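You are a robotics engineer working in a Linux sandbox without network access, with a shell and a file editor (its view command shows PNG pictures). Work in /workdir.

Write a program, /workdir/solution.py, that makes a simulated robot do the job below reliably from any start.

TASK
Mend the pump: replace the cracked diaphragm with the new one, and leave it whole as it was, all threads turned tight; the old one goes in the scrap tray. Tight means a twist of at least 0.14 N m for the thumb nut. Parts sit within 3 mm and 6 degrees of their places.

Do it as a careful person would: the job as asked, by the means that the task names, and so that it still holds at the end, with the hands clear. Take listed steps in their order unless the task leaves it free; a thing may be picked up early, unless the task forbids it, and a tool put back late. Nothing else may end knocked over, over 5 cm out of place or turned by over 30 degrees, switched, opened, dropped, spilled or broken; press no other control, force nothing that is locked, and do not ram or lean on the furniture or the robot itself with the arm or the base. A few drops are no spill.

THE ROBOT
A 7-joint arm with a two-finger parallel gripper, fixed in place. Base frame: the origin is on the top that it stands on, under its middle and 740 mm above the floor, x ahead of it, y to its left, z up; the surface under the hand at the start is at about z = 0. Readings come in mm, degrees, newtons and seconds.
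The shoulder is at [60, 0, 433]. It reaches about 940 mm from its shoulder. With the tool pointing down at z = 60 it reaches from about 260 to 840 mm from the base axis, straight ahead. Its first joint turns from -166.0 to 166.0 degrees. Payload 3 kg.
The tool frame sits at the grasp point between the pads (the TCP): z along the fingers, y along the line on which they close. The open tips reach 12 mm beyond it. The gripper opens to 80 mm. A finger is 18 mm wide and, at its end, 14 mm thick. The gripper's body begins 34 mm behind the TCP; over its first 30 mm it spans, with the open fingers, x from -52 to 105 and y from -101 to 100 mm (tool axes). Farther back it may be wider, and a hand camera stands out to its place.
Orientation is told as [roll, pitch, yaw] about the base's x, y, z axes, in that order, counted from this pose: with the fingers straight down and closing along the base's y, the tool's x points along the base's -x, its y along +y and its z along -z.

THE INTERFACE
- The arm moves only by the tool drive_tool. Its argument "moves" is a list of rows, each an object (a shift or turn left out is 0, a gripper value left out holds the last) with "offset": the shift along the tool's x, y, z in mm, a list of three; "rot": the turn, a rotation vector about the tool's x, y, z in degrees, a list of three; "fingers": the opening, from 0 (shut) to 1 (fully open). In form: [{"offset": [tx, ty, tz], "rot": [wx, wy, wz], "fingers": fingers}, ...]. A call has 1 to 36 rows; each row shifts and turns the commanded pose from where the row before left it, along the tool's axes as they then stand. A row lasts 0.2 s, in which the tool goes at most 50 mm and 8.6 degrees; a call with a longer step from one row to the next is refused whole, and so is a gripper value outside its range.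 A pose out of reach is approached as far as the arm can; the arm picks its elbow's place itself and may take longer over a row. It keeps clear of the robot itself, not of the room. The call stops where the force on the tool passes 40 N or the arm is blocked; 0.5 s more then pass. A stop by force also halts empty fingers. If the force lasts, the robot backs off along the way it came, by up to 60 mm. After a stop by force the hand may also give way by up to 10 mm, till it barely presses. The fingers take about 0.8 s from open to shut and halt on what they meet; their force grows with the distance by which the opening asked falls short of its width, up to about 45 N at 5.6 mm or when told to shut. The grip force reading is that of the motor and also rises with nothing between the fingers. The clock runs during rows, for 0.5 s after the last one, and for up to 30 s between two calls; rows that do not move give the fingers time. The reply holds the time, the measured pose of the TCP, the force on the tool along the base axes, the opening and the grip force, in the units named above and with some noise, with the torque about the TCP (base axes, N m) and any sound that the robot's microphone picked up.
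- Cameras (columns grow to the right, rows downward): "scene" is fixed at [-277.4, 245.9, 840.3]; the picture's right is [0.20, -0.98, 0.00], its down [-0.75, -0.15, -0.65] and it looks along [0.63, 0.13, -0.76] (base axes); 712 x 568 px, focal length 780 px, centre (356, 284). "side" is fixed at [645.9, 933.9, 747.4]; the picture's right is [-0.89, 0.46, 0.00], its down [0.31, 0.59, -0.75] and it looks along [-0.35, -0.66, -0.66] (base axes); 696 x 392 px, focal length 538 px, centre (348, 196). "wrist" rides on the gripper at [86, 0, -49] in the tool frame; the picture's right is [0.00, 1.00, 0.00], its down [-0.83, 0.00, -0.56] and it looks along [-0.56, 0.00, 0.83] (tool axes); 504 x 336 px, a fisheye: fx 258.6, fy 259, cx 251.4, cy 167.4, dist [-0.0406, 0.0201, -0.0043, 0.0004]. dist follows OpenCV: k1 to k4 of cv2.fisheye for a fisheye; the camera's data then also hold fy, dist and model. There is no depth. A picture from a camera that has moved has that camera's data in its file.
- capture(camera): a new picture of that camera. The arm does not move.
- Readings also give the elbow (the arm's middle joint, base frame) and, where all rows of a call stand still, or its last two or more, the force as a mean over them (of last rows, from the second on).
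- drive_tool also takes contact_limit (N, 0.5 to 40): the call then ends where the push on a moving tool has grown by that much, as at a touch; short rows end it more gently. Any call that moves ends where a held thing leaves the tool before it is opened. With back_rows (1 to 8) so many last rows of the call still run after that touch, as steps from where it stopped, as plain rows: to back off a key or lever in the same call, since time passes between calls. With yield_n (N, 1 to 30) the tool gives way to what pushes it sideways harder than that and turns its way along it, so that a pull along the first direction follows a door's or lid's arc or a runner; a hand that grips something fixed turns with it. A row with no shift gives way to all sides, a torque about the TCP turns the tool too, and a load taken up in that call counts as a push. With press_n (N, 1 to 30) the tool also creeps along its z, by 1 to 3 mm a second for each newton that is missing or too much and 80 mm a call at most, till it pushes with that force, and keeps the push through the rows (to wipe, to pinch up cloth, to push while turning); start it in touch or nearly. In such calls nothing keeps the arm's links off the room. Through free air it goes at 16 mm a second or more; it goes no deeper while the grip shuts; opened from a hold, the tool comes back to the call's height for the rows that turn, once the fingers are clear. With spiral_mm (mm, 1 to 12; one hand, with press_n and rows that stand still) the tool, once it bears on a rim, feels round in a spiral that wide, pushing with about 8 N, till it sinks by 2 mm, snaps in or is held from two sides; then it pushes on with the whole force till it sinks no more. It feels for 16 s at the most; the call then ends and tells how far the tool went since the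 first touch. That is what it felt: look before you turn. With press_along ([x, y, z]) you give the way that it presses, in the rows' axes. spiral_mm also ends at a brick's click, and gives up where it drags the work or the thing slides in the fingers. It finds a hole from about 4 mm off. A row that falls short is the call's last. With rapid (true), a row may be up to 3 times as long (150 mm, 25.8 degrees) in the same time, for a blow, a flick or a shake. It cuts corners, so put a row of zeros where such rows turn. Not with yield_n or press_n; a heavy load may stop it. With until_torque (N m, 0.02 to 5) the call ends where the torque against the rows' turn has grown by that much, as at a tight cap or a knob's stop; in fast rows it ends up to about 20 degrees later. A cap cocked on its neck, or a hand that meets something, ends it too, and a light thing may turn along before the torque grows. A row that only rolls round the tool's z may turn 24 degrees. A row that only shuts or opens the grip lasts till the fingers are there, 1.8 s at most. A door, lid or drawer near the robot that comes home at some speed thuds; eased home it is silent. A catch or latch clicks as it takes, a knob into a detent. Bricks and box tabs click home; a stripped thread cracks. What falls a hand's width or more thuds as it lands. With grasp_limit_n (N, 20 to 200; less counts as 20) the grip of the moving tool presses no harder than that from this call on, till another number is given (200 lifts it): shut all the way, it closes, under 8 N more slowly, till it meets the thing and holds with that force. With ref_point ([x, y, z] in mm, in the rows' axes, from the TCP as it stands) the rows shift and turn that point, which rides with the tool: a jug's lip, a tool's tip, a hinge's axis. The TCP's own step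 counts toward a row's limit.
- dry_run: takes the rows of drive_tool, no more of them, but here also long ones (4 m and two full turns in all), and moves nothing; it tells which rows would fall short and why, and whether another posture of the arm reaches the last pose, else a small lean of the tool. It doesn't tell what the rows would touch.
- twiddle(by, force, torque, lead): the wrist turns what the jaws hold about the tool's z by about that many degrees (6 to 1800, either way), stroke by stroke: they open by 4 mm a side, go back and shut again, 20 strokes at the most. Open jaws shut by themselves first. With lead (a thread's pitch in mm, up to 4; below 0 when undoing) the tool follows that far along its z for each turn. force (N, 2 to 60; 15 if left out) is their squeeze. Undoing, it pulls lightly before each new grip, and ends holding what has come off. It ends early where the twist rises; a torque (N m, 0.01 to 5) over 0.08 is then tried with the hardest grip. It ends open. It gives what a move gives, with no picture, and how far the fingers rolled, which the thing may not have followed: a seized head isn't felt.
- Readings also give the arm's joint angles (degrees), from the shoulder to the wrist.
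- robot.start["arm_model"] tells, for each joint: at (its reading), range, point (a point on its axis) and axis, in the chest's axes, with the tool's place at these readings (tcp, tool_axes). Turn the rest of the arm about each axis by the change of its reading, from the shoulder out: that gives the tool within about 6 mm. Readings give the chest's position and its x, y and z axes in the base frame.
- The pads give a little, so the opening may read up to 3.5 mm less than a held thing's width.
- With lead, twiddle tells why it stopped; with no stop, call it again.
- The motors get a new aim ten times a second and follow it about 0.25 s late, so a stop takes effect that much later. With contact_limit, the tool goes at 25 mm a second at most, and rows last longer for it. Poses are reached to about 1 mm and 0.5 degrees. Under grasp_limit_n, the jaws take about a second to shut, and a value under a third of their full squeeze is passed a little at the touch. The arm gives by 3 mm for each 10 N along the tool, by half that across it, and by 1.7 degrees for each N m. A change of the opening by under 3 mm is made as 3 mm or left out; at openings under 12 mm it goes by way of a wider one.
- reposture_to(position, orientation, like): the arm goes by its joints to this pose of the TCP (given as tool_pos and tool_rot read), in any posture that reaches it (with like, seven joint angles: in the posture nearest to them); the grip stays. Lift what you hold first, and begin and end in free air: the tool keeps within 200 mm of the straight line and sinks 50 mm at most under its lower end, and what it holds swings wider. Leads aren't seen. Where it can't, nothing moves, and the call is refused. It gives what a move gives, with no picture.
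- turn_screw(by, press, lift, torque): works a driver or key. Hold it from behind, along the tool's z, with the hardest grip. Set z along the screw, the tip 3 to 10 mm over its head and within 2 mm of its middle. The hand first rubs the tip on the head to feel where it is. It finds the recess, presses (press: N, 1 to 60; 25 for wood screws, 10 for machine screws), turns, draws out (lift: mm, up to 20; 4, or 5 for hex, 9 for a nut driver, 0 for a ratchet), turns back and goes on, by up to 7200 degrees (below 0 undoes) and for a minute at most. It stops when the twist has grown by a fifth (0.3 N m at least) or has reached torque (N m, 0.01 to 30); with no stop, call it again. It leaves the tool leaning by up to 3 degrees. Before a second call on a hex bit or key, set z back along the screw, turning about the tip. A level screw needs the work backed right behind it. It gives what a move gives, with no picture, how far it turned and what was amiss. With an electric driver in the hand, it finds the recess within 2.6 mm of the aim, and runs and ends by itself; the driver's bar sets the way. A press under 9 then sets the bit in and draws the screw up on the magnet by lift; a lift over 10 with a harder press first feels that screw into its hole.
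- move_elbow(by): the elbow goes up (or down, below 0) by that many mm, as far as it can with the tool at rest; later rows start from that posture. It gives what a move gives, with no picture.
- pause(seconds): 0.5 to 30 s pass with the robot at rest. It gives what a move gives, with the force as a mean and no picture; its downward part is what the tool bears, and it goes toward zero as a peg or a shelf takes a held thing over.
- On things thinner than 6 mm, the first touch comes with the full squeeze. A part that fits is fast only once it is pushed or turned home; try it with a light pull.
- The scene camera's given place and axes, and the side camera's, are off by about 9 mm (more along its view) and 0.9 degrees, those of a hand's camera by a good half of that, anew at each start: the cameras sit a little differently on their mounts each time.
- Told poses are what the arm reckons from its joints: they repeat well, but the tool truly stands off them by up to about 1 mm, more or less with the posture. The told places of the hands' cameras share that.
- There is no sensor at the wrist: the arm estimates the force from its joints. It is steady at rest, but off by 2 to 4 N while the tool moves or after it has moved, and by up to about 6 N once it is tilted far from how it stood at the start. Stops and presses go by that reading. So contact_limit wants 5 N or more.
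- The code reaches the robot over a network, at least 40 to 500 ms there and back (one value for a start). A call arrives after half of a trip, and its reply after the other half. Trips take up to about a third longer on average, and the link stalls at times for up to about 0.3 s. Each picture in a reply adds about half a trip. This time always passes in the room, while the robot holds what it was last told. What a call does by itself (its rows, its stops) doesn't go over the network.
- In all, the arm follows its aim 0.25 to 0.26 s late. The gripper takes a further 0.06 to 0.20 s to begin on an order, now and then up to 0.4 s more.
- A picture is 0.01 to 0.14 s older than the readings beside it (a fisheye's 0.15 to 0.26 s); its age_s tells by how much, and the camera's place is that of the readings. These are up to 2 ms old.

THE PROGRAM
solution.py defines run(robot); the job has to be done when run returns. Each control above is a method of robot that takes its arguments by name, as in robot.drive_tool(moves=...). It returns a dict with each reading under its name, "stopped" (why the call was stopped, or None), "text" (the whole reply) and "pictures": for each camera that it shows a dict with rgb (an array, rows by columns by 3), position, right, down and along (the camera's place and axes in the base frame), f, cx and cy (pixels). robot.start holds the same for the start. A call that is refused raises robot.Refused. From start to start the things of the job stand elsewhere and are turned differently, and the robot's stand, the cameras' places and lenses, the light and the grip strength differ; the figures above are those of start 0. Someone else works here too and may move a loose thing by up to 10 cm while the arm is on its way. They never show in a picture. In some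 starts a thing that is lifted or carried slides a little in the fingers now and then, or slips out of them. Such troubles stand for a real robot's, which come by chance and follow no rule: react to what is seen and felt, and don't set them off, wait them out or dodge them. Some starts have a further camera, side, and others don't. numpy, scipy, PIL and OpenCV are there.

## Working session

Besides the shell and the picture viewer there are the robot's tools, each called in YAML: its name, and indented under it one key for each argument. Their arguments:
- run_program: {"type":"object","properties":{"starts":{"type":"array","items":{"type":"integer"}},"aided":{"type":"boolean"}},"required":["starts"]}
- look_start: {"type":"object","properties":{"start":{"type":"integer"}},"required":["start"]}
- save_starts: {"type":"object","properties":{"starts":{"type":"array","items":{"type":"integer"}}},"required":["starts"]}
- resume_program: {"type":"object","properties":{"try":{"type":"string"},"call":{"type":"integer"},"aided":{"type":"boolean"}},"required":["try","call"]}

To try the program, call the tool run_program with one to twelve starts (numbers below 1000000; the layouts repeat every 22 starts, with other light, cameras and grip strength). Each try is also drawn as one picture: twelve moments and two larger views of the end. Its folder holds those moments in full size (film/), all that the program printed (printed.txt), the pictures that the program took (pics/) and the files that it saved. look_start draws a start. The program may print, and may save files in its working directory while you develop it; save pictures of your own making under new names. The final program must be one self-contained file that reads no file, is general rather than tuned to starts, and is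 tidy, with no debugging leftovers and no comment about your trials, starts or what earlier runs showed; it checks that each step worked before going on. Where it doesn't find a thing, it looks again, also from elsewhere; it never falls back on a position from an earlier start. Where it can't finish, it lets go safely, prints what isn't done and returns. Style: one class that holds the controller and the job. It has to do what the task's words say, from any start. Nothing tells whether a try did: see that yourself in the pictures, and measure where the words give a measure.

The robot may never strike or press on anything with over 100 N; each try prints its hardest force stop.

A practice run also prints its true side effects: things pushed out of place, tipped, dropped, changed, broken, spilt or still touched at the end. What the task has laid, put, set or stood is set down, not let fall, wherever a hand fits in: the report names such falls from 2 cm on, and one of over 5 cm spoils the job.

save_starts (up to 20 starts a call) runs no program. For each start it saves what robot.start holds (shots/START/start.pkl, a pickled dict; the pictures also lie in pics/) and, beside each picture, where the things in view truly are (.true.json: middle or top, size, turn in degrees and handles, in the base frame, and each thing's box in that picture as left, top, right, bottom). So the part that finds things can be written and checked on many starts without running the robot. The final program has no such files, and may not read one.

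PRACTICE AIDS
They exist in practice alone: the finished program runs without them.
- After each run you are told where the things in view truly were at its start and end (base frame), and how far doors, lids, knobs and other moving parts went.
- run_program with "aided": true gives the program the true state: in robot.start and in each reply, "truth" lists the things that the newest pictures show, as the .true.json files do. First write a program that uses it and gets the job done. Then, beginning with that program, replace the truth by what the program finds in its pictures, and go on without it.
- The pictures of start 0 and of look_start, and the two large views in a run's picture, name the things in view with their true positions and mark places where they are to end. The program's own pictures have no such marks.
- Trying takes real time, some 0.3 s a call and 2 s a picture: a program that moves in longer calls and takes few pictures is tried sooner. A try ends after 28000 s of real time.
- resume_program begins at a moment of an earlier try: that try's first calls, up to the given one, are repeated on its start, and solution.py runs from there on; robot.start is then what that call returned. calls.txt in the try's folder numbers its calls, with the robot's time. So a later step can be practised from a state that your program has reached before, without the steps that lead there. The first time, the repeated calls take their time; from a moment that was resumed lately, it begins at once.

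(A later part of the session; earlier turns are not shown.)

```bash
cd /workdir && ls && ls dev && wc -l dev/*.py && cat dev/build.sh && tail -60 solution.py
```

```text
dev
pics
runs
shots
solution.py
start0
v
aid.py
arm0.py
base.py
brief.py
build.sh
dbg.py
exp1.py
exp2.py
exp3.py
expA.py
geom.py
job.py
mont.py
motion.py
odd.py
parts.py
res.py
sh.py
sight.py
solid.py
tools.py
vt.py
    69 dev/aid.py
    63 dev/arm0.py
    53 dev/base.py
    13 dev/brief.py
    72 dev/dbg.py
    43 dev/exp1.py
    64 dev/exp2.py
    28 dev/exp3.py
    12 dev/expA.py
   161 dev/geom.py
   846 dev/job.py
    17 dev/mont.py
    75 dev/motion.py
     8 dev/odd.py
    74 dev/parts.py
    19 dev/res.py
    40 dev/sh.py
   257 dev/sight.py
   132 dev/solid.py
    28 dev/tools.py
    45 dev/vt.py
  2119 total
cd /workdir
cat dev/geom.py dev/solid.py dev/parts.py dev/sight.py dev/motion.py dev/job.py > solution.py
if [ "$1" = dev ]; then cat dev/dbg.py >> solution.py; else printf '\n\ndef run(robot):\n    PumpRepair(robot).work()\n' >> solution.py; fi
python3 -c "import solution"
        why = (r['stopped'] or 'SHORT').replace('the force on the tool', 'F').replace('stopped in ', '')
        if not ok: self.log('!', r['tool_pos'], round(r['tool_rot'][2]), 'w', r['gripper_width'], 'q', round(r['joint angles'][2]), round(r['joint angles'][6]), why[:20] if 'changed' in why or 'torque' in why else why[:60])
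        for k in r:
            if 'sound' in k or 'hear' in k or 'micro' in k: self.log('SOUND', r[k])
        return ok
def _d(x):
    if isinstance(x, np.ndarray) and x.shape == (4, 4): return f"({x[0,3]:.1f},{x[1,3]:.1f},{x[2,3]:.1f} y{yaw_of(x):.1f} t{min(tilt_of(x),180-tilt_of(x)) if tilt_of(x)>150 else tilt_of(x):.1f}{'v' if tilt_of(x)>150 else ''})"
    if isinstance(x, np.ndarray): return str(x.round().astype(int).tolist())
    if hasattr(x, 'name'): return x.name.split()[0]
    if hasattr(x, 'score'): return f"{x.score:.2f}{_d(x.pose)}"
    if isinstance(x, tuple): return ' '.join(map(_d, x))
    if isinstance(x, float): return f'{x:.0f}'
    if isinstance(x, list) and x and hasattr(x[0], 'colour'): return ''.join(map(_d, x))
    if hasattr(x, 'colour'): return f"#{getattr(x,'n','')}"
    return '' if x is None or callable(x) or isinstance(x, list) else str(x)
def _wrap(name, top):
    f = getattr(PumpRepair, name)
    def g(self, *a, **k):
        if top: self.log(name, *map(_d, a)); self.depth += 1
        try: r = f(self, *a, **k)
        finally: self.depth -= top
        more = ''
        if name == 'measure_grip': more = f"#{len(self.shots)-1} {_d(self.grip)} w{self.width}"
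        if name == 'pull_test': more = f"F {self.lift_force} z {self.tool[2,3]}"
        if name == 'survey': more = f"{_d(self.pump)} mount {self.mount[:3,3].round(1)}"
        if name == 'tighten': more = ' '
        if name == 'dropped' and not r: return r
        if name == 'locate': more = _d(a[0].pose)
        if name == 'at_home': more = _d(self.lastfit)
        if not top or more or r is False: self.log(name + '=', *([] if top else map(_d, a)), _d(r), more)
        return r
    setattr(Dbg, name, g)
for _n in 'turn_over survey unscrew bring pick park scrap thread_on screw_on start_nut tighten unwind set_down withdraw'.split(): _wrap(_n, 1)
for _n in 'locate recognise measure_grip best_grip at_home pull_test dropped'.split(): _wrap(_n, 0)
_fit = fit
def fit(*a, **k):
    Dbg.lastfit = _fit(*a, **k); return Dbg.lastfit
def run(robot):
    job = Dbg(robot)
    try: job.work()
    except Exception: traceback.print_exc(file=job.logf); print(traceback.format_exc()[-300:])
    finally: job.logf.flush(); pickle.dump(job.shots, open('shots.pkl', 'wb'))

_ST = {'pump': [[1.0, 0.00031, 0.0, 500.82681], [-0.00031, 1.0, 0.0, 14.52907], [0.0, 0.0, 1.0, 0.0], [0.0, 0.0, 0.0, 1.0]], 'mount': [[0.99991, -0.00859, 0.01033, 1.30326], [0.00853, 0.99994, 0.00611, -3.74206], [-0.01038, -0.00602, 0.99993, 8.83963], [0.0, 0.0, 0.0, 1.0]], 'poses': [[[0.75815, -0.65208, 0.0, 657.93458], [0.65208, 0.75815, 0.0, -42.7198], [0.0, 0.0, 1.0, 0.0], [0.0, 0.0, 0.0, 1.0]], [[0.82583, -0.56391, 0.0, 658.91653], [0.56391, 0.82583, 0.0, 71.96513], [0.0, 0.0, 1.0, -0.0], [0.0, 0.0, 0.0, 1.0]], [[0.86497, -0.50182, 0.0, 369.96685], [0.50182, 0.86497, 0.0, -83.18263], [0.0, 0.0, 1.0, 0.0], [0.0, 0.0, 0.0, 1.0]], [[0.99999, -0.00445, 0.0, 500.86323], [0.00445, 0.99999, 0.0, 13.79746], [0.0, 0.0, 1.0, 0.0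], [0.0, 0.0, 0.0, 1.0]], [[1.0, 0.00031, 0.0, 500.82681], [-0.00031, 1.0, 0.0, 14.52907], [0.0, 0.0, 1.0, 92.0], [0.0, 0.0, 0.0, 1.0]], [[0.94144, -0.33719, 0.0, 801.72538], [0.33719, 0.94144, 0.0, 62.46763], [0.0, 0.0, 1.0, 4.0], [0.0, 0.0, 0.0, 1.0]], [[1.0, 0.00031, 0.0, 500.82681], [-0.00031, 1.0, 0.0, 14.52907], [0.0, 0.0, 1.0, 80.0], [0.0, 0.0, 0.0, 1.0]], [[0.99888, -0.04727, 0.0, 801.60625], [0.04727, 0.99888, 0.0, 64.49297], [0.0, 0.0, 1.0, 0.0], [0.0, 0.0, 0.0, 1.0]], [[0.99811, -0.06141, 0.0, 558.38979], [0.06141, 0.99811, 0.0, 222.02046], [0.0, 0.0, 1.0, 0.0], [0.0, 0.0, 0.0, 1.0]]], 'limits': [[438.0, 438.0, 438.0, 438.0, 438.0, 438.0, 438.0, 438.0, 438.0, 438.0, 438.0, 438.0, 438.0, 438.0, 438.0, 438.0, 438.0, 438.0, 438.0, 438.0, 438.0, 438.0, 438.0, 438.0, 438.0, 438.0, 438.0, 438.0, 438.0, 438.0, 438.0, 438.0, 438.0, 438.0, 438.0, 438.0, 438.0, 438.0, 438.0, 342.0, 334.0, 322.0, 314.0, 308.0, 304.0, 298.0, 292.0, 288.0, 284.0, 280.0, 276.0, 258.0, 256.0, 256.0, 252.0, 252.0, 244.0, 242.0, 240.0, 240.0, 238.0, 236.0, 234.0, 232.0, 226.0, 218.0, 216.0, 214.0, 214.0, 212.0, 212.0, 212.0, 212.0, 212.0, 204.0, 204.0, 202.0, 202.0, 202.0, 202.0, 202.0, 202.0, 200.0, 200.0, 200.0, 200.0, 200.0, 200.0, 200.0, 200.0, 190.0, 188.0, 188.0, 188.0, 188.0, 188.0, 188.0, 188.0, 188.0, 188.0, 188.0, 188.0, 190.0, 192.0, 200.0, 202.0, 202.0, 204.0, 204.0, 204.0, 204.0, 204.0, 204.0, 206.0, 206.0, 206.0, 206.0, 208.0, 208.0, 210.0, 212.0, 214.0, 216.0, 218.0, 222.0, 222.0, 224.0, 224.0, 226.0, 240.0, 438.0, 438.0, 438.0, 438.0, 438.0, 438.0, 438.0, 438.0, 438.0, 438.0, 438.0, 438.0, 438.0, 438.0, 438.0, 438.0, 438.0, 438.0, 438.0, 438.0, 438.0, 438.0, 438.0, 438.0, 438.0, 438.0, 438.0, 438.0, 438.0, 438.0, 436.0, 436.0, 434.0, 434.0, 432.0, 430.0, 428.0, 426.0, 424.0, 410.0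, 402.0, 392.0, 392.0, 392.0, 392.0, 392.0, 438.0, 438.0, 438.0, 438.0, 438.0, 438.0, 438.0, 438.0, 438.0, 438.0, 438.0, 438.0, 438.0, 438.0, 438.0, 438.0, 438.0, 438.0, 438.0, 438.0, 438.0, 438.0, 438.0, 438.0, 438.0, 438.0, 438.0, 438.0, 438.0, 438.0, 438.0, 438.0, 438.0, 438.0, 428.0, 416.0, 404.0, 394.0, 384.0, 374.0, 366.0, 356.0, 348.0, 342.0, 334.0, 328.0, 320.0, 314.0, 310.0, 304.0, 298.0, 294.0, 288.0, 284.0, 280.0, 276.0, 272.0, 268.0, 266.0, 262.0, 260.0, 256.0, 254.0, 250.0, 248.0, 246.0, 244.0, 242.0, 240.0, 238.0, 236.0, 234.0, 232.0, 230.0, 228.0, 228.0, 226.0, 224.0, 224.0, 222.0, 222.0, 220.0, 220.0, 220.0, 218.0, 218.0, 218.0, 216.0, 216.0, 216.0, 216.0, 216.0, 216.0, 216.0, 216.0, 216.0, 216.0, 216.0, 216.0, 216.0, 216.0, 216.0, 218.0, 218.0, 218.0, 220.0, 220.0, 220.0, 222.0, 222.0, 224.0, 224.0, 226.0, 228.0, 228.0, 230.0, 232.0, 234.0, 236.0, 238.0, 240.0, 242.0, 244.0, 246.0, 248.0, 250.0, 254.0, 256.0, 260.0, 262.0, 266.0, 268.0, 278.0, 282.0, 286.0, 290.0, 294.0, 300.0, 304.0, 310.0, 314.0, 320.0, 326.0, 334.0, 340.0, 348.0, 356.0, 364.0, 372.0, 382.0, 390.0, 402.0, 412.0, 424.0, 436.0, 438.0, 438.0, 438.0, 438.0, 438.0, 438.0, 438.0, 438.0, 438.0, 438.0, 438.0, 438.0, 438.0, 438.0, 438.0, 438.0, 438.0, 438.0, 438.0, 438.0, 438.0, 438.0, 438.0, 438.0, 438.0, 438.0, 438.0, 438.0, 438.0], [1000.0, 1000.0, 1000.0, 1000.0, 1000.0, 1000.0, 1000.0, 1000.0, 1000.0, 1000.0, 1000.0, 1000.0, 1000.0, 1000.0, 1000.0, 1000.0, 1000.0, 1000.0, 1000.0, 1000.0, 1000.0, 1000.0, 1000.0, 1000.0, 1000.0, 1000.0, 1000.0, 1000.0, 1000.0, 1000.0, 1000.0, 1000.0, 1000.0, 1000.0, 1000.0, 1000.0, 1000.0, 1000.0, 1000.0, 1000.0, 1000.0, 1000.0, 1000.0, 1000.0, 1000.0, 1000.0, 1000.0, 1000.0, 1000.0, 1000.0, 1000.0, 1000.0, 1000.0, 1000.0, 1000.0, 1000.0, 1000.0, 1000.0, 1000.0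, 1000.0, 1000.0, 1000.0, 1000.0, 1000.0, 1000.0, 1000.0, 1000.0, 1000.0, 1000.0, 1000.0, 1000.0, 1000.0, 1000.0, 1000.0, 1000.0, 1000.0, 1000.0, 1000.0, 1000.0, 1000.0, 1000.0, 1000.0, 1000.0, 1000.0, 1000.0, 1000.0, 1000.0, 1000.0, 1000.0, 1000.0, 1000.0, 1000.0, 1000.0, 1000.0, 1000.0, 1000.0, 1000.0, 1000.0, 1000.0, 1000.0, 1000.0, 1000.0, 1000.0, 1000.0, 1000.0, 1000.0, 1000.0, 1000.0, 1000.0, 1000.0, 1000.0, 1000.0, 1000.0, 1000.0, 1000.0, 1000.0, 1000.0, 1000.0, 1000.0, 1000.0, 1000.0, 1000.0, 1000.0, 1000.0, 1000.0, 1000.0, 1000.0, 1000.0, 1000.0, 1000.0, 1000.0, 1000.0, 1000.0, 1000.0, 1000.0, 1000.0, 1000.0, 1000.0, 1000.0, 1000.0, 1000.0, 1000.0, 1000.0, 1000.0, 1000.0, 1000.0, 1000.0, 1000.0, 1000.0, 1000.0, 1000.0, 1000.0, 1000.0, 1000.0, 1000.0, 1000.0, 1000.0, 1000.0, 1000.0, 1000.0, 1000.0, 1000.0, 1000.0, 1000.0, 1000.0, 1000.0, 1000.0, 1000.0, 1000.0, 1000.0, 1000.0, 1000.0, 1000.0, 1000.0, 1000.0, 1000.0, 1000.0, 1000.0, 1000.0, 1000.0, 1000.0, 1000.0, 1000.0, 1000.0, 1000.0, 1000.0, 1000.0, 1000.0, 1000.0, 1000.0, 1000.0, 1000.0, 1000.0, 1000.0, 1000.0, 1000.0, 1000.0, 1000.0, 1000.0, 1000.0, 1000.0, 1000.0, 1000.0, 1000.0, 1000.0, 1000.0, 1000.0, 1000.0, 1000.0, 1000.0, 1000.0, 1000.0, 1000.0, 1000.0, 1000.0, 1000.0, 1000.0, 1000.0, 1000.0, 1000.0, 1000.0, 1000.0, 1000.0, 1000.0, 1000.0, 1000.0, 1000.0, 1000.0, 1000.0, 1000.0, 1000.0, 1000.0, 1000.0, 1000.0, 1000.0, 1000.0, 1000.0, 1000.0, 1000.0, 1000.0, 1000.0, 1000.0, 1000.0, 1000.0, 1000.0, 1000.0, 1000.0, 1000.0, 1000.0, 1000.0, 1000.0, 1000.0, 1000.0, 1000.0, 1000.0, 1000.0, 1000.0, 1000.0, 1000.0, 1000.0, 1000.0, 1000.0, 1000.0, 1000.0, 1000.0, 1000.0, 1000.0, 1000.0, 1000.0, 1000.0, 1000.0, 1000.0, 1000.0, 1000.0, 1000.0, 1000.0, 1000.0, 1000.0, 1000.0, 1000.0, 1000.0, 1000.0, 1000.0, 1000.0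, 1000.0, 1000.0, 1000.0, 1000.0, 1000.0, 1000.0, 1000.0, 1000.0, 1000.0, 1000.0, 1000.0, 1000.0, 1000.0, 1000.0, 1000.0, 1000.0, 1000.0, 1000.0, 1000.0, 1000.0, 1000.0, 1000.0, 1000.0, 1000.0, 1000.0, 1000.0, 1000.0, 1000.0, 1000.0, 1000.0, 1000.0, 1000.0, 1000.0, 1000.0, 1000.0, 1000.0, 1000.0, 1000.0, 1000.0, 1000.0, 1000.0, 1000.0, 1000.0, 1000.0, 1000.0, 1000.0, 1000.0, 1000.0, 1000.0, 1000.0, 1000.0, 1000.0, 1000.0, 1000.0, 1000.0, 1000.0, 1000.0, 1000.0, 1000.0, 1000.0, 1000.0, 1000.0, 1000.0, 1000.0, 1000.0, 1000.0, 1000.0, 1000.0, 1000.0, 1000.0, 1000.0, 1000.0, 1000.0, 1000.0, 1000.0, 1000.0]], 'old': True, 'bare': None}
def _work(self):
    A = lambda x: None if x is None else np.array(x)
    self.pump, self.mount = A(_ST['pump']), A(_ST['mount']); self.ground, self.walls = map(A, _ST['limits'])
    for t, p in zip([t for t in self.things if not (_ST['old'] and t is self.ring)], _ST['poses']): t.pose = A(p)
    if _ST['bare']: self.valve.body = BARE_VALVE
    try:
        self.head.astray = True
        self.head.pose = level((526, -105, 0), 0)
        self.valve.body, self.ring.pose = BARE_VALVE, shifted(self.pump, 104 * UP)
        self.bring(self.ring, self.thread_on, self.seated)
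        self.pick(self.ring, self.locate(self.ring)) and self.park()
        self.bring(self.ring, self.thread_on, self.seated)
        self.bring(self.head, self.thread_on, self.seated)
    except RuntimeError as e: print(e)
    self.withdraw()
Dbg.work = _work
```

resume_program:
  try: "018_start9"
  call: 411
  aided: true

```text
start 9: the program ran to its end; ended at 1089 s after 335 calls; force stops 0; side effects: none; picture: runs/021_start9/film.png
truly, at the start (base frame, mm): new diaphragm middle [263.0, -61.0, 6.0], turned -20.0 degrees; valve plate middle [500.0, 25.0, 100.0], turned 0.0 degrees; pump head middle [500.0, 25.0, 121.0], turned 0.0 degrees; thumb nut middle [500.0, 55.0, 131.0], turned 0.0 degrees; thumb nut middle [465.0, -5.0, 131.0], turned 0.0 degrees; thumb nut middle [535.0, -5.0, 131.0], turned 0.0 degrees; cracked diaphragm middle [500.0, 25.0, 86.0], turned 0.0 degrees; scrap top [800.0, 65.0, 4.0], turned 3.0 degrees; leaflet middle [551.0, 316.0, 133.0], turned 4.0 degrees
truly, at the end (base frame, mm): new diaphragm middle [492.0, 10.0, 86.0], turned 120.0 degrees; valve plate middle [501.0, 24.0, 100.0], turned 0.0 degrees; seal ring middle [509.0, 13.0, 109.0], turned 16.0 degrees; pump head middle [526.0, -105.0, 12.0], turned 35.0 degrees; thumb nut middle [657.0, -43.0, 13.0], turned 74.0 degrees; thumb nut middle [658.0, 72.0, 13.0], turned 95.0 degrees; thumb nut middle [369.0, -83.0, 13.0], turned 62.0 degrees; cracked diaphragm middle [797.0, 72.0, 10.0], turned 20.0 degrees; scrap top [800.0, 65.0, 4.0], turned 3.0 degrees; leaflet middle [551.0, 316.0, 133.0], turned 4.0 degrees; scrap tray middle [800.0, 65.0, 14.0], turned 3.0 degrees
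the seal ring would not go to its place
```

```bash
cd /workdir && cat runs/021_start9/log.txt; cat dev/job.py
```

```text
687 bring seal  
689  locate= seal #0 (506.0,9.2,104.0 y0.1 t0.0)
693  at_home= seal (500.8,14.5,104.0 y-0.0 t0.0) #1#2 False 1.00(504.9,10.0,106.3 y-2.7 t5.0)
693  pick seal #0
693   best_grip= seal (505.9,9.3,119.5 y27.3 t5.0v) 68 
704   ! [507.2, 9.7, 128.4] 28 w 61.0 q 14 -23 row 2: the held thing left the tool; the commanded pose is n
708  pick= False 
710  recognise= #4#5 seal 1.00(507.0,11.6,106.7 y-5.0 t5.7) 
710  locate= seal #4#5 (507.0,11.6,106.7 y-3.0 t5.7)
717  at_home= seal (500.8,14.5,104.0 y-0.0 t0.0) #6#7 False 1.00(507.0,11.2,107.2 y-9.9 t5.5)
717  pick seal #4#5
717   best_grip= seal (508.1,10.8,120.3 y-219.7 t5.5v) 68 
727  thread_on
727   measure_grip= True #9 (0.5,-0.2,37.4 y-210.0 t0.7v) w51.0
729   measure_grip= False #10 (0.5,-0.2,37.4 y-210.0 t0.7v) w51.0
729   park
729    measure_grip= False #11 (0.5,-0.2,37.4 y-210.0 t0.7v) w51.0
734    set_down (428.1,-134.6,37.4 y24.9 t0.7v) 0
736     measure_grip= False #13 (0.5,-0.2,37.4 y-210.0 t0.7v) w51.0
746  recognise= #14#15 seal 0.92(508.6,12.7,106.3 y-0.4 t6.4) 
750  recognise= #16#17 seal 1.00(507.6,11.0,106.7 y-0.3 t5.6) 
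750  locate= seal #16#17 (507.6,11.0,106.7 y-125.3 t5.6)
755  at_home= seal (500.8,14.5,104.0 y-0.0 t0.0) #18#19 False 1.00(507.4,10.7,107.0 y-131.5 t5.2)
755  pick seal #16#17
755   best_grip= seal (508.5,10.3,120.2 y-41.3 t5.2v) 68 
767  thread_on
767   measure_grip= True #21 (-0.5,0.0,36.1 y-269.6 t1.3v) w51.0
772   measure_grip= True #22 (0.1,-6.4,73.1 y-269.6 t4.1v) w51.0
785  recognise= #23#24 seal 1.00(508.1,10.7,107.3 y-1.5 t5.9) 
785  locate= seal #23#24 (508.1,10.7,107.3 y-0.5 t5.9)
789  at_home= seal (500.8,14.5,104.0 y-0.0 t0.0) #25#26 False 0.98(507.7,10.3,106.7 y-5.2 t5.0)
789  pick seal #23#24
789   best_grip= seal (508.7,9.8,119.8 y-215.1 t5.0v) 68 
799  thread_on
799   measure_grip= True #28 (1.6,0.0,37.2 y-210.4 t0.3v) w51.0
800   measure_grip= False #29 (1.6,0.0,37.2 y-210.4 t0.3v) w51.0
800   park
800    measure_grip= False #30 (1.6,0.0,37.2 y-210.4 t0.3v) w51.0
806    set_down (429.5,-134.2,37.2 y24.9 t0.3v) 0
807     measure_grip= False #32 (1.6,0.0,37.2 y-210.4 t0.3v) w51.0
818  recognise= #33#34 seal 0.74(508.3,7.9,108.3 y-0.1 t5.5) 
822  recognise= #35#36 seal 1.00(509.4,10.3,107.2 y17.3 t5.3) 
822  locate= seal #35#36 (509.4,10.3,107.2 y-124.7 t5.3)
826  at_home= seal (500.8,14.5,104.0 y-0.0 t0.0) #37#38 False 0.99(509.7,10.4,107.0 y-130.4 t4.9)
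826  pick seal #35#36
826   best_grip= seal (510.8,10.0,120.1 y-40.3 t4.9v) 68 
839  thread_on
839   measure_grip= True #40 (-2.0,0.3,36.3 y-269.8 t0.4v) w51.0
844   measure_grip= True #41 (2.9,-8.8,71.7 y89.7 t4.1v) w51.0
858  recognise= #42#43 seal 1.00(510.4,9.4,106.7 y-20.2 t5.4) 
858  locate= seal #42#43 (510.4,9.4,106.7 y-0.3 t5.4)
862  at_home= seal (500.8,14.5,104.0 y-0.0 t0.0) #44#45 False 1.00(510.6,9.8,106.5 y-0.5 t5.4)
862  pick seal #42#43
862   best_grip= seal (511.7,9.2,119.6 y-210.4 t5.4v) 68 
872  thread_on
872   measure_grip= True #47 (0.0,0.4,37.2 y-209.2 t1.6v) w51.0
873   measure_grip= False #48 (0.0,0.4,37.2 y-209.2 t1.6v) w51.0
873   park
873    measure_grip= False #49 (0.0,0.4,37.2 y-209.2 t1.6v) w51.0
879    set_down (427.7,-135.9,37.2 y24.9 t1.6v) 0
881     measure_grip= False #51 (0.0,0.4,37.2 y-209.2 t1.6v) w51.0
891  recognise= #52#53 seal 0.94(512.1,10.4,105.4 y-0.1 t3.1) 
895  recognise= #54#55 seal 1.00(510.0,9.1,106.6 y-28.3 t5.5) 
895  locate= seal #54#55 (510.0,9.1,106.6 y-126.4 t5.5)
899  at_home= seal (500.8,14.5,104.0 y-0.0 t0.0) #56#57 False 0.97(509.9,8.8,107.1 y-121.5 t5.0)
899  pick seal #54#55
899   best_grip= seal (511.0,8.3,120.2 y28.4 t5.0v) 68 
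907   ! [511.8, 8.6, 134.0] 26 w 68.0 q 32 -3 row 5: F changed by 
909  pick= False 
912  recognise= #59#60 seal 1.00(510.2,9.6,106.9 y-1.8 t5.1) 
912  locate= seal #59#60 (510.2,9.6,106.9 y-124.9 t5.1)
918  at_home= seal (500.8,14.5,104.0 y-0.0 t0.0) #61#62 False 0.99(510.3,9.5,106.4 y-125.9 t5.5)
918  pick seal #59#60
918   best_grip= seal (511.4,8.9,119.5 y-35.8 t5.5v) 68 
931  thread_on
931   measure_grip= True #64 (-0.8,0.8,38.8 y-269.8 t0.6v) w51.0
936   measure_grip= True #65 (3.9,-8.8,74.8 y83.9 t3.8v) w51.0
949  recognise= #66#67 seal 1.00(510.8,9.9,106.8 y-6.1 t5.5) 
949  locate= seal #66#67 (510.8,9.9,106.8 y-0.1 t5.5)
953  at_home= seal (500.8,14.5,104.0 y-0.0 t0.0) #68#69 False 1.00(510.7,9.8,106.9 y6.1 t5.1)
953  pick seal #66#67
953   best_grip= seal (511.8,9.3,120.0 y-203.8 t5.1v) 68 
963  thread_on
963   measure_grip= True #71 (-2.0,0.2,36.5 y-210.3 t1.8v) w51.0
965   measure_grip= False #72 (-2.0,0.2,36.5 y-210.3 t1.8v) w51.0
965   park
965    measure_grip= False #73 (-2.0,0.2,36.5 y-210.3 t1.8v) w51.0
970    set_down (427.2,-136.5,36.5 y24.9 t1.8v) 0
972     measure_grip= False #75 (-2.0,0.2,36.5 y-210.3 t1.8v) w51.0
983  recognise= #76#77 seal 0.93(510.4,10.7,106.0 y-0.2 t4.7) 
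987  recognise= #78#79 seal 0.99(509.0,10.3,107.0 y-1.2 t5.1) 
987  locate= seal #78#79 (509.0,10.3,107.0 y-125.3 t5.1)
991  at_home= seal (500.8,14.5,104.0 y-0.0 t0.0) #80#81 False 0.99(509.1,10.0,107.2 y-132.3 t5.0)
991  pick seal #78#79
991   best_grip= seal (510.1,9.7,120.3 y-42.1 t5.0v) 68 
1004  thread_on
1004   measure_grip= True #83 (-14.3,6.1,52.5 y-269.8 t6.9v) w51.0
1004   park
1004    measure_grip= True #84 (0.1,1.1,38.1 y-269.9 t0.8v) w51.0
1008    set_down (428.6,-136.2,38.1 y24.9 t0.8v) 0
1010     measure_grip= False #86 (0.1,1.1,38.1 y-269.9 t0.8v) w51.0
1020  recognise= #87#88 seal 0.82(510.4,11.4,106.5 y-0.1 t4.7) 
1024  recognise= #89#90 seal 0.99(509.6,11.6,106.7 y4.8 t5.2) 
1024  locate= seal #89#90 (509.6,11.6,106.7 y-65.0 t5.2)
1029  at_home= seal (500.8,14.5,104.0 y-0.0 t0.0) #91#92 False 0.99(509.9,11.3,107.0 y-71.6 t4.9)
1029  pick seal #89#90
1029   best_grip= seal (511.0,11.0,120.2 y-41.6 t4.9v) 68 
1041  thread_on
1041   measure_grip= True #94 (-1.6,-0.3,37.4 y29.8 t1.8v) w51.0
1045   measure_grip= True #95 (-6.0,-6.3,71.1 y29.7 t8.2v) w51.0
1059  recognise= #96#97 seal 1.00(510.0,11.8,106.9 y-1.0 t5.2) 
1059  locate= seal #96#97 (510.0,11.8,106.9 y-0.0 t5.2)
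1065  at_home= seal (500.8,14.5,104.0 y-0.0 t0.0) #98#99 False 1.00(510.0,12.1,106.8 y-5.3 t5.1)
1065  pick seal #96#97
1065   best_grip= seal (511.2,11.9,120.0 y-215.2 t5.1v) 68 
1075  thread_on
1075   measure_grip= True #101 (-1.4,-1.2,36.8 y-210.4 t2.2v) w51.0
1077   measure_grip= True #102 (5.4,-3.0,72.1 y-210.7 t6.1v) w51.0
1087 withdraw
# ---------------------------------------------------------------- the job

STUD_TIP, NUT_SEAT, NUT_START, TRAY_FLOOR = 125.0, 118.0, 122.6, 4.0
WALL_SLANT, ON_EDGE = 0.35, 76.0
TURNING_HEIGHT, STROKE, PITCH, STROKES = 147.3, 264.0, 0.8, 8
TIGHT, TIGHT_ENOUGH = 0.23, 0.17
LIKELY, TRIES = 0.5, 12


class PumpRepair:
    """Takes the pump apart, swaps its diaphragm and builds it up again."""

    def __init__(self, robot):
        self.robot = robot
        self.read(robot.start)
        self.aim, self.mount = self.tool, np.eye(4)
        self.pump = self.ground = self.walls = None
        self.held = self.grip = None
        self.taken_spots = []
        self.nuts = [Thing('thumb nut', NUT, 'brass', (14, 48), 26, NUT_SEAT, repeat=1, lies=(0, 68, 90, 180),
                           lodges=(35, 68, 90, 125, 155), sure=0.88, width=24, grip=26, elbow_room=32) for _ in LUGS]
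        self.head = Thing('pump head', HEAD, 'black', (35, 95), 23, 109, repeat=360, grip=13.5)
        self.ring = Thing('seal ring', RING, 'orange', (18, 60), 4.6, 104, repeat=1, lies=(0,), lodges=(18, 38, 60),
                          width=54, grip=13.2, squeeze=51.5, elbow_room=45)
        self.valve = Thing('valve plate', VALVE, 'white', (22, 80), 16.5, 92)
        self.old = Thing('cracked diaphragm', OLD, 'brown', (35, 90), 12, 80)
        self.new = Thing('new diaphragm', NEW, 'blue', (35, 90), 12, 80)
        self.tray = Thing('scrap tray', TRAY, 'yellow', (70, 230), 28, repeat=180, lies=(0,))
        self.leaflet = Thing('leaflet', LEAFLET, 'paper', (300, 500), 266)
        self.parts = [*self.nuts, self.head, self.valve, self.old, self.new, self.ring]
        self.things = [*self.parts, self.tray, self.leaflet]

    # ------------------------------------------------------------ the arm

    def read(self, reply):
        self.reply = reply
        self.tool = frame(reply['tool_pos'])
        self.tool[:3, :3] = Rotation.from_euler('xyz', reply['tool_rot'], degrees=True).as_matrix() @ FINGERS_DOWN
        self.lift_force, self.width = reply['ft_force'][2], reply['gripper_width']
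        self.joints = reply['joint angles']

    def drive(self, rows, trust=0.5, **options):
        """Runs rows and tells whether the tool arrived; trust is how far the reading corrects the reckoned aim."""
        for first in range(0, len(rows), 36):
            batch = rows[first:first + 36]
            self.read(self.robot.drive_tool(moves=batch, **options))
            for row in batch:
                self.aim = self.aim @ frame(row.get('offset', (0, 0, 0)), row.get('rot', (0, 0, 0)))
            miss, twist = (inverse(self.aim) @ self.tool)[:3, 3], turn_between(self.aim, self.tool)
            if self.reply['stopped'] or np.linalg.norm(miss) > 6 or np.linalg.norm(twist) > 4:
                self.aim = self.tool
                return False
            self.aim = self.aim @ frame(trust * miss, trust * twist)
        return True

    def rows_to(self, poses, step=45.0, swing=8.4):
        return rows_along([self.aim, *poses], WRIST_MIDDLE - self.joints[6], step, swing)

    def move(self, *poses, step=45.0, **options):
        return self.drive(self.rows_to(poses, step) + [{}], **options)

    def feel(self, pose, force, step=4.0):
        """Moves slowly until the tool touches something; tells whether it got all the way without."""
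        return self.drive(self.rows_to([pose], step), trust=0.0, contact_limit=force)

    def fingers(self, opening):
        self.drive([{'fingers': opening / 80}], trust=0.0)

    def ceiling(self, *poses):
        """The height at which the hand crosses the bench; a held part goes no higher than the pump makes it."""
        if self.held is None:
            return CRUISE
        points = np.concatenate([skeleton(hand(round(self.width))), apply(self.grip, skeleton(self.held.body))])
        tops = [apply(part.pose, skeleton(part.body))[:, 2].max() for part in self.parts if part is not self.held and self.on_pump(part)]
        return max([STUD_TIP + 4, *tops]) + 8 - min((points @ pose[2, :3]).min() for pose in poses)

    def way_up(self, *poses, step=40):
        return way_down(self.aim, self.ceiling(self.aim, *poses), step)[-2::-1]

    def way_to(self, pose, step=40):
        return self.way_up(pose, step=step) + way_down(pose, self.ceiling(self.aim, pose))

    def reachable(self, pose, *further):
        """Asks whether the arm, once it is up, gets to a pose and on through further ones."""
        text = self.robot.dry_run(moves=self.rows_to([*self.way_to(pose), *further], 150, 40))['text']
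        short = re.findall(r'\d+', text.partition('(')[0]) if 'fall short' in text else []
        return all(int(row) <= len(self.way_up(pose)) for row in short)

    def rise(self):
        for step in (40, NO_LIMIT):
            if not self.way_up() or self.move(*self.way_up(step=step)):
                return

    def unwind(self):
        """Goes up high and puts the elbow back over the line from the shoulder to the tool."""
        self.rise()
        place = (self.pump if self.pump is not None else self.aim)[:3, 3] * [1, 1, 0] + LOFTY * UP
        self.move(shifted(self.aim, place - self.aim[:3, 3]))
        like = [azimuth(place), 0, 0, self.joints[3], 0, self.joints[5], WRIST_MIDDLE]
        try:
            self.read(self.robot.reposture_to(position=place.tolist(), orientation=[0, 0, wrap(easy_yaw(place))], like=like))
            self.aim = self.tool
        except self.robot.Refused:
            pass

    def travel(self, pose):
        """Goes up, across and down to a pose; tells whether the hand got there with what it held."""
        if (self.held is None and abs(self.joints[2]) > 100 and self.aim[2, 3] > CRUISE - 6
                and math.dist(pose[:2, 3], SHOULDER[:2]) > 300):
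            self.unwind()
        for attempt, step in enumerate((40, NO_LIMIT, 40)):
            if attempt == 2 and not self.reply['stopped']:
                self.unwind()
            arrived = self.move(*self.way_to(pose, step))
            if self.dropped():
                return False
            if arrived:
                return True
        return False

    def dropped(self):
        """Tells whether the held part has left the fingers, and notes about where it fell."""
        if self.held is None or self.width > 8:
            return False
        fallen = self.tool @ self.grip
        self.held.pose = level(fallen[:3, 3] * [1, 1, 0], yaw_of(fallen))
        self.held.astray = self.held.fell = True
        self.held = None
        self.rise()
        return True

    # ------------------------------------------------------------ seeing

    def look(self):
        view = make_view(self.robot.capture(camera='wrist')['pictures']['wrist'])
        view.pose = view.pose @ self.mount
        view.hand = [(hand(self.width), self.tool)]
        return view

    def scene(self, *but):
        """All that is known to stand on the bench, and what is in the hand."""
        placed = [(item.body, self.tool @ self.grip if item is self.held else item.pose)
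                  for item in self.things if item.pose is not None and not any(item is other for other in but)]
        return [(MOTOR, self.pump), *placed]

    def look_round(self, place, z):
        """Three views from over a place, a third of a turn apart."""
        self.travel(hand_at((*place[:2], z), easy_yaw(place) - 120))
        views = [self.look()]
        for _ in range(2):
            self.drive(roll(-120) + [{}])
            views.append(self.look())
        return views

    def pump_sightings(self):
        """Views in which to seek the pump: those at hand, then new ones from along the bench."""
        yield [make_view(picture) for picture in self.robot.start['pictures'].values()]
        yield [make_view(self.robot.capture(camera=name)['pictures'][name]) for name in self.robot.start['pictures']]
        for swing in (0, -40, 40, -80):
            yield self.look_round(SHOULDER + polar(430, azimuth(self.robot.start['tool_pos']) + swing), LOFTY)

    def find_pump(self):
        """Finds the pump and, by it, how the hand's camera truly sits; gives the views from high over it."""
        for views in self.pump_sightings():
            rough = best_of(map(pump_in, views))
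            if rough.score < LIKELY:
                continue
            high = self.look_round(rough.pose[:3, 3], LOFTY)
            rough = best_of(map(pump_in, high))
            if rough.score < 0.8 * LIKELY:
                continue
            place, near = rough.pose[:3, 3], []
            for k in range(3):
                self.travel(hand_at(place + polar(35, 120 * k, CRUISE), easy_yaw(place) + 120 - 120 * k))
< truncated lines 294-637 >
...elf):
        part = self.held
        part.pose, part.astray, part.fell, self.held = self.tool @ self.grip, True, False, None
        self.fingers(self.width + 10)
        self.move(shifted(self.aim, 16 * UP), step=8)
        self.rise()

    def set_down(self, tool, top):
        """Lowers the held part onto a top at a pose of the tool and lets go; tells whether it did."""
        if not self.travel(raised(tool, tool[2, 3] + 32)):
            return False
        self.measure_grip()
        tool = self.lowered(tool, top)
        self.move(shifted(tool, 14 * UP), step=10)
        if not self.dropped():
            self.feel(shifted(tool, -6 * UP), 6, step=3)
        if self.held is None or self.dropped() or self.tool[2, 3] > tool[2, 3] + 9:
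            return False
        part = self.held
        self.let_go()
        part.pose, part.astray = level((*part.pose[:2, 3], top), yaw_of(part.pose)), tilt_of(part.pose) > 8
        return True

    def turn_over(self, tool):
        """Stands the held part on edge and lays it over, so that its lug swivels between the fingers."""
        if not self.travel(shifted(tool, 14 * UP)):
            return
        self.feel(shifted(tool, -12 * UP), 6, step=3)
        if self.dropped():
            return
        part, (poses, laid) = self.held, self.swivel(tool)
        poses = [shifted(pose, (self.tool[2, 3] - tool[2, 3]) * UP) for pose in poses]
        self.drive([{'fingers': 0}], trust=0.0, grasp_limit_n=20)
        self.drive(self.rows_to(poses, 4, 4), trust=0.0, contact_limit=30)
        self.let_go()
        self.drive([{}], grasp_limit_n=200)
        part.pose = level(laid[:3, 3] * [1, 1, 0], yaw_of(laid))

    def park(self):
        """Stands the held part on a spot of the bench that is seen to be free; one held by a lug is turned over."""
        self.measure_grip()
        while self.held is not None:
            part, by_lug = self.held, self.held.body is not NUT and self.width < 20
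            spot, tool = self.tipping() if by_lug else self.standing()
            over = hand_at(spot, yaw_of(tool)) if by_lug else tool
            if self.travel(raised(over, max(self.ceiling(over), 150))):
                disc = spot + np.array([polar(r * part.elbow_room, a) for r in (0.2, 0.45, 0.7, 0.9) for a in range(0, 360, 15)])
                colour, shown = bench_colours(self.look(), disc, self.scene())
                if np.sum(shown & ((colour[:, 0] < -0.3) | (np.abs(colour[:, 1:]).max(1) > 0.2))) < 3:
                    self.turn_over(tool) if by_lug else self.set_down(tool, 0)
            if self.held is not None:
                self.taken_spots.append((spot, 25.0))

    def scrap(self):
        """Lays the held part in the tray."""
        self.locate(self.tray)
        if self.held is None:
            return
        self.measure_grip()
        roomy = (tool for tool in self.scrapping() if self.room_to_lay(tool) > 2)
        tool = next((tool for tool in itertools.islice(roomy, 500) if self.reachable(tool)), None)
        if tool is None:
            raise RuntimeError('the hand does not reach into the scrap tray')
        self.set_down(tool, TRAY_FLOOR)

    def thread_on(self):
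        """Puts the held part over the studs and down on its seat; a poor grip is first mended on the bench."""
        part = self.held
        clear = STUD_TIP + 7 - part.seat

        def seated():
            return self.seating(part, self.grip)

        if not self.measure_grip() or tilt_of(seated()) < 176 or abs(wrist_strain(seated())) > WRIST_SPAN + 14:
            return self.park()
        if not self.travel(shifted(seated(), (clear + 10) * UP)):
            return None
        for x, y, turn in ((0, 0, 0), (0, 0, 0), (1.2, 0, 0), (-1.2, 0, 0), (0, 1.2, 0), (0, -1.2, 0), (0, 0, 1.6), (0, 0, -1.6)):
            if not self.measure_grip() or self.room([seated()], self.width + 10) < 0.3:
                break
            tool = self.pump @ level((x, y, 0), turn) @ inverse(self.pump) @ seated()
            for above in (clear + 2, clear - 3):
                self.move(shifted(tool, above * UP), step=4, trust=0.7)
            if self.dropped():
                return None
            if self.feel(shifted(tool, (clear - 14) * UP), 8, step=1.5):
                self.feel(shifted(tool, -5 * UP), 12)
            if self.dropped():
                return None
            if self.tool[2, 3] < tool[2, 3] + 2.2:
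                self.let_go()
                part.astray = False
                return None
            self.feel(shifted(self.aim, (tool[2, 3] + clear + 4 - self.aim[2, 3]) * UP), 25)
            if self.dropped():
                return None
        return self.park()

    def bring(self, part, put, there):
        """Takes a part and puts it somewhere, over again until it is seen to be there."""
        for _ in range(TRIES):
            if self.held is None:
                views = self.locate(part)
                if there(part):
                    return
                if not self.pick(part, views):
                    continue
            put()
        raise RuntimeError(f'the {part.name} would not go to its place')

    def parked(self, part):
        return part.pose[2, 3] < 30 and math.dist(part.pose[:2, 3], self.pump[:2, 3]) > 100

    def in_tray(self, part):
        if self.on_pump(part):
            return False
        self.locate(self.tray)
        x, y, z = apply(inverse(self.tray.pose) @ part.pose, part.height / 2 * UP)
        return abs(x) < 55 and abs(y) < 45 and z < 16 and not (part.fell and self.best_grip(part))

    def close_views(self, z):
        """Two views of the pump's top from close by."""
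        place = self.pump[:3, 3]
        self.travel(hand_at(place + z * UP, easy_yaw(place) - 60))
        first = self.look()
        self.drive(roll(-120) + [{}])
        return [first, self.look()]

    def at_home(self, part, home, views):
        """Tells whether views show a part at a pose."""
        found = fit(views, part.body, part.pose, self.scene(part), LOOSE)
        off = inverse(home) @ found.pose
        good = (found.score > LIKELY and np.linalg.norm(off[:3, 3]) < 2.5 and tilt_of(off) < 6
                and abs(wrap(yaw_of(off), part.repeat)) < 4)
        part.pose = home if good else found.pose
        return good

    def seated(self, part):
        return self.on_pump(part) and self.at_home(part, shifted(self.pump, part.seat * UP), self.close_views(165))

    # ------------------------------------------------------------ the nuts

    def over_stud(self, lug, strain, z=TURNING_HEIGHT):
        stud = apply(self.pump, polar(STUD_CIRCLE, lug, z))
        return hand_at(stud, easy_yaw(stud) + strain)

    def straddle(self, pose):
        """Lowers the open fingers round a nut on its stud."""
        self.fingers(34)
        if not (self.travel(shifted(pose, 16 * UP)) and self.feel(pose, 10)):
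            raise RuntimeError('the fingers do not get round a thumb nut')

    def regrip(self, start):
        """Opens and rolls the fingers back to a stroke's beginning."""
        self.drive([{'fingers': 34 / 80}] + roll(wrist_strain(self.aim) - wrist_strain(start)))
        self.move(start)

    def strokes(self, lug, way, count):
        """Turns a nut on (way 1) or off (way -1) stroke by stroke, and ends open at a stroke's beginning."""
        start = self.over_stud(lug, way * STROKE / 2)
        stroke = [{'fingers': 0}] + roll(way * STROKE, PITCH) + [{}, {'fingers': 34 / 80}] + roll(-way * STROKE)
        for _ in range(count):
            if not self.drive(self.rows_to([start]) + stroke):
                self.straddle(start)
        self.move(start)

    def pull_test(self):
        """Pulls lightly at the held nut; tells whether the thread holds the hand back."""
        self.drive([{'offset': [0, 0, -2]}], trust=0.0)
        before = self.tool[2, 3]
        self.drive([{'offset': [0, 0, -1.5]}] * 2 + [{}], trust=0.0)
        return self.tool[2, 3] - before < 1.7

    def release_nut(self, lug, way):
        """Eases the pull on a nut, opens, and goes back to a stroke's beginning."""
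        self.drive([{'offset': [0, 0, 2]}] * 2, trust=0.0)
        self.regrip(self.over_stud(lug, way * STROKE / 2))

    def hold_nut(self, nut):
        """Notes that the fingers hold a nut that stood loose on its stud."""
        self.held, self.grip = nut, frame((TURNING_HEIGHT - NUT_START) * UP, (0, 180, 0))

    def unscrew(self, nut, lug):
        """Turns a nut off its stud and stands it on the bench."""
        self.straddle(self.over_stud(lug, -STROKE / 2))
        self.strokes(lug, -1, STROKES)
        for _ in range(TRIES):
            self.drive([{'fingers': 0}] + roll(-STROKE, PITCH), trust=0.0)
            if not self.pull_test():
                break
            self.release_nut(lug, -1)
        else:
            raise RuntimeError('a thumb nut does not come off')
        self.hold_nut(nut)
        self.lift_off()
        self.bring(nut, self.park, self.parked)

    def catch(self, lug):
        """Gives the held nut its first turn on a stud; tells whether the thread has caught it."""
        self.drive([{'offset': [0, 0, 0.7]}] + roll(STROKE, PITCH), trust=0.0)
        if self.dropped():
            return False
        if self.pull_test():
            self.held.pose, self.held = self.pump @ frame(polar(STUD_CIRCLE, lug, NUT_START)), None
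            self.release_nut(lug, 1)
            return True
        self.feel(shifted(self.aim, 8 * UP), 15)
        self.dropped()
        return False

    def start_nut(self, lug):
        """Sets the held nut on its stud and starts it; a poor grip is first mended on the bench."""
        start = self.over_stud(lug, STROKE / 2, STUD_TIP + 16 + self.held.grip)
        for x, y in ((0, 0), (0, 0), (1.3, 0), (-1.3, 0), (0, 1.3), (0, -1.3)):
            if tilt_of(start @ self.grip) > 10:
                break
            if not self.travel(start):
                return False
            if not self.measure_grip() or tilt_of(start @ self.grip) > 6 or math.hypot(*self.grip[:2, 3]) > 2.8:
                break
            stud = apply(self.pump, polar(STUD_CIRCLE, lug, NUT_START) + (x, y, 0))
            tool = shifted(start, stud - (start @ self.grip)[:3, 3])
            if tool[2, 3] < TURNING_HEIGHT - 1.5:
                break
            for above in (12, 6):
                self.move(shifted(tool, above * UP), step=4, trust=0.7)
            if not self.dropped():
                self.feel(shifted(tool, -5 * UP), 6, step=1)
            if self.held is not None and not self.dropped() and self.catch(lug):
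                return True
            if self.held is None:
                return False
        self.park()
        return False

    def on_stud(self, nut, lug):
        place = apply(inverse(self.pump) @ nut.pose, (0, 0, 0))
        return tilt_of(nut.pose) < 12 and math.dist(place[:2], polar(STUD_CIRCLE, lug)[:2]) < 5 and 112 < place[2] < 129

    def screw_on(self, nut, lug):
        """Fetches a nut and runs it down its stud."""
        for _ in range(TRIES):
            views = self.locate(nut) if self.held is None else None
            if self.held is None and self.on_stud(nut, lug):
                self.straddle(self.over_stud(lug, STROKE / 2))
                self.fingers(0)
                self.hold_nut(nut)
                caught = self.catch(lug)
            else:
                caught = (self.held is not None or self.pick(nut, views)) and self.start_nut(lug)
            if caught:
                self.strokes(lug, 1, STROKES - 1)
                nut.pose = self.pump @ frame(polar(STUD_CIRCLE, lug, NUT_SEAT))
                return
        raise RuntimeError('a thumb nut does not catch on its stud')

    def tighten(self, lug):
        """Turns a nut on until it has twice running stood the twist that counts as tight; tells whether it did."""
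        start, felt = self.over_stud(lug, STROKE / 2), 0
        self.straddle(start)
        for stroke in range(TRIES):
            self.fingers(0)
            gripped = abs(self.width - self.nuts[0].width) < 3
            self.drive([{'rot': [0, 0, 12]}] * int(STROKE / 12), trust=0.0, until_torque=TIGHT if stroke < 4 else TIGHT_ENOUGH)
            felt = felt + 1 if gripped and 'torque' in (self.reply['stopped'] or '') else 0
            if felt == 2:
                break
            self.regrip(start)
        self.fingers(34)
        return felt == 2

    # ------------------------------------------------------------ the steps in their order

    def take_apart(self):
        for nut, lug in zip(self.nuts, LUGS):
            self.unscrew(nut, lug)
        for part in (self.head, self.valve):
            self.bring(part, self.park, self.parked)

    def scrap_old(self):
        self.bring(self.old, self.scrap, self.in_tray)

    def build_up(self):
        for part in (self.new, self.valve, self.ring, self.head):
            if part is self.ring:
                self.valve.body, part.pose = BARE_VALVE, shifted(self.pump, part.seat * UP)
            self.bring(part, self.thread_on, self.seated)

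    def fasten(self):
        loose = list(zip(self.nuts, LUGS))
        for again in range(3):
            for nut, lug in loose:
                if again:
                    self.unscrew(nut, lug)
                self.screw_on(nut, lug)
            tight = [self.tighten(lug) for _, lug in loose]
            views = self.close_views(CRUISE)
            loose = [(nut, lug) for (nut, lug), felt in zip(loose, tight)
                     if not (felt and self.at_home(nut, self.pump @ frame(polar(STUD_CIRCLE, lug, NUT_SEAT)), views))]
            if not loose:
                return
        raise RuntimeError('a thumb nut does not come tight')

    def withdraw(self):
        """Puts down whatever is held and takes the hand clear."""
        try:
            for _ in range(3):
                if self.held is not None:
                    self.park()
        except (RuntimeError, self.robot.Refused) as trouble:
            print(f'Could not put a part down: {trouble}')
        if self.held is None:
            self.fingers(max(self.width, 40))
        self.rise()
        self.move(shifted(self.aim, max(0.0, 280 - self.aim[2, 3]) * UP))

    def work(self):
        steps = [('find the pump', self.survey), ('take the pump apart', self.take_apart),
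                 ('lay the cracked diaphragm in the scrap tray', self.scrap_old),
                 ('fit the new diaphragm, the valve plate and the head', self.build_up),
                 ('turn the thumb nuts tight', self.fasten)]
        try:
            while steps:
                steps[0][1]()
                steps.pop(0)
            print('The pump is mended.')
        except (RuntimeError, self.robot.Refused) as trouble:
            print(f'Stopped: {trouble}. Not done: ' + '; '.join(name for name, _ in steps) + '.')
        self.withdraw()
```

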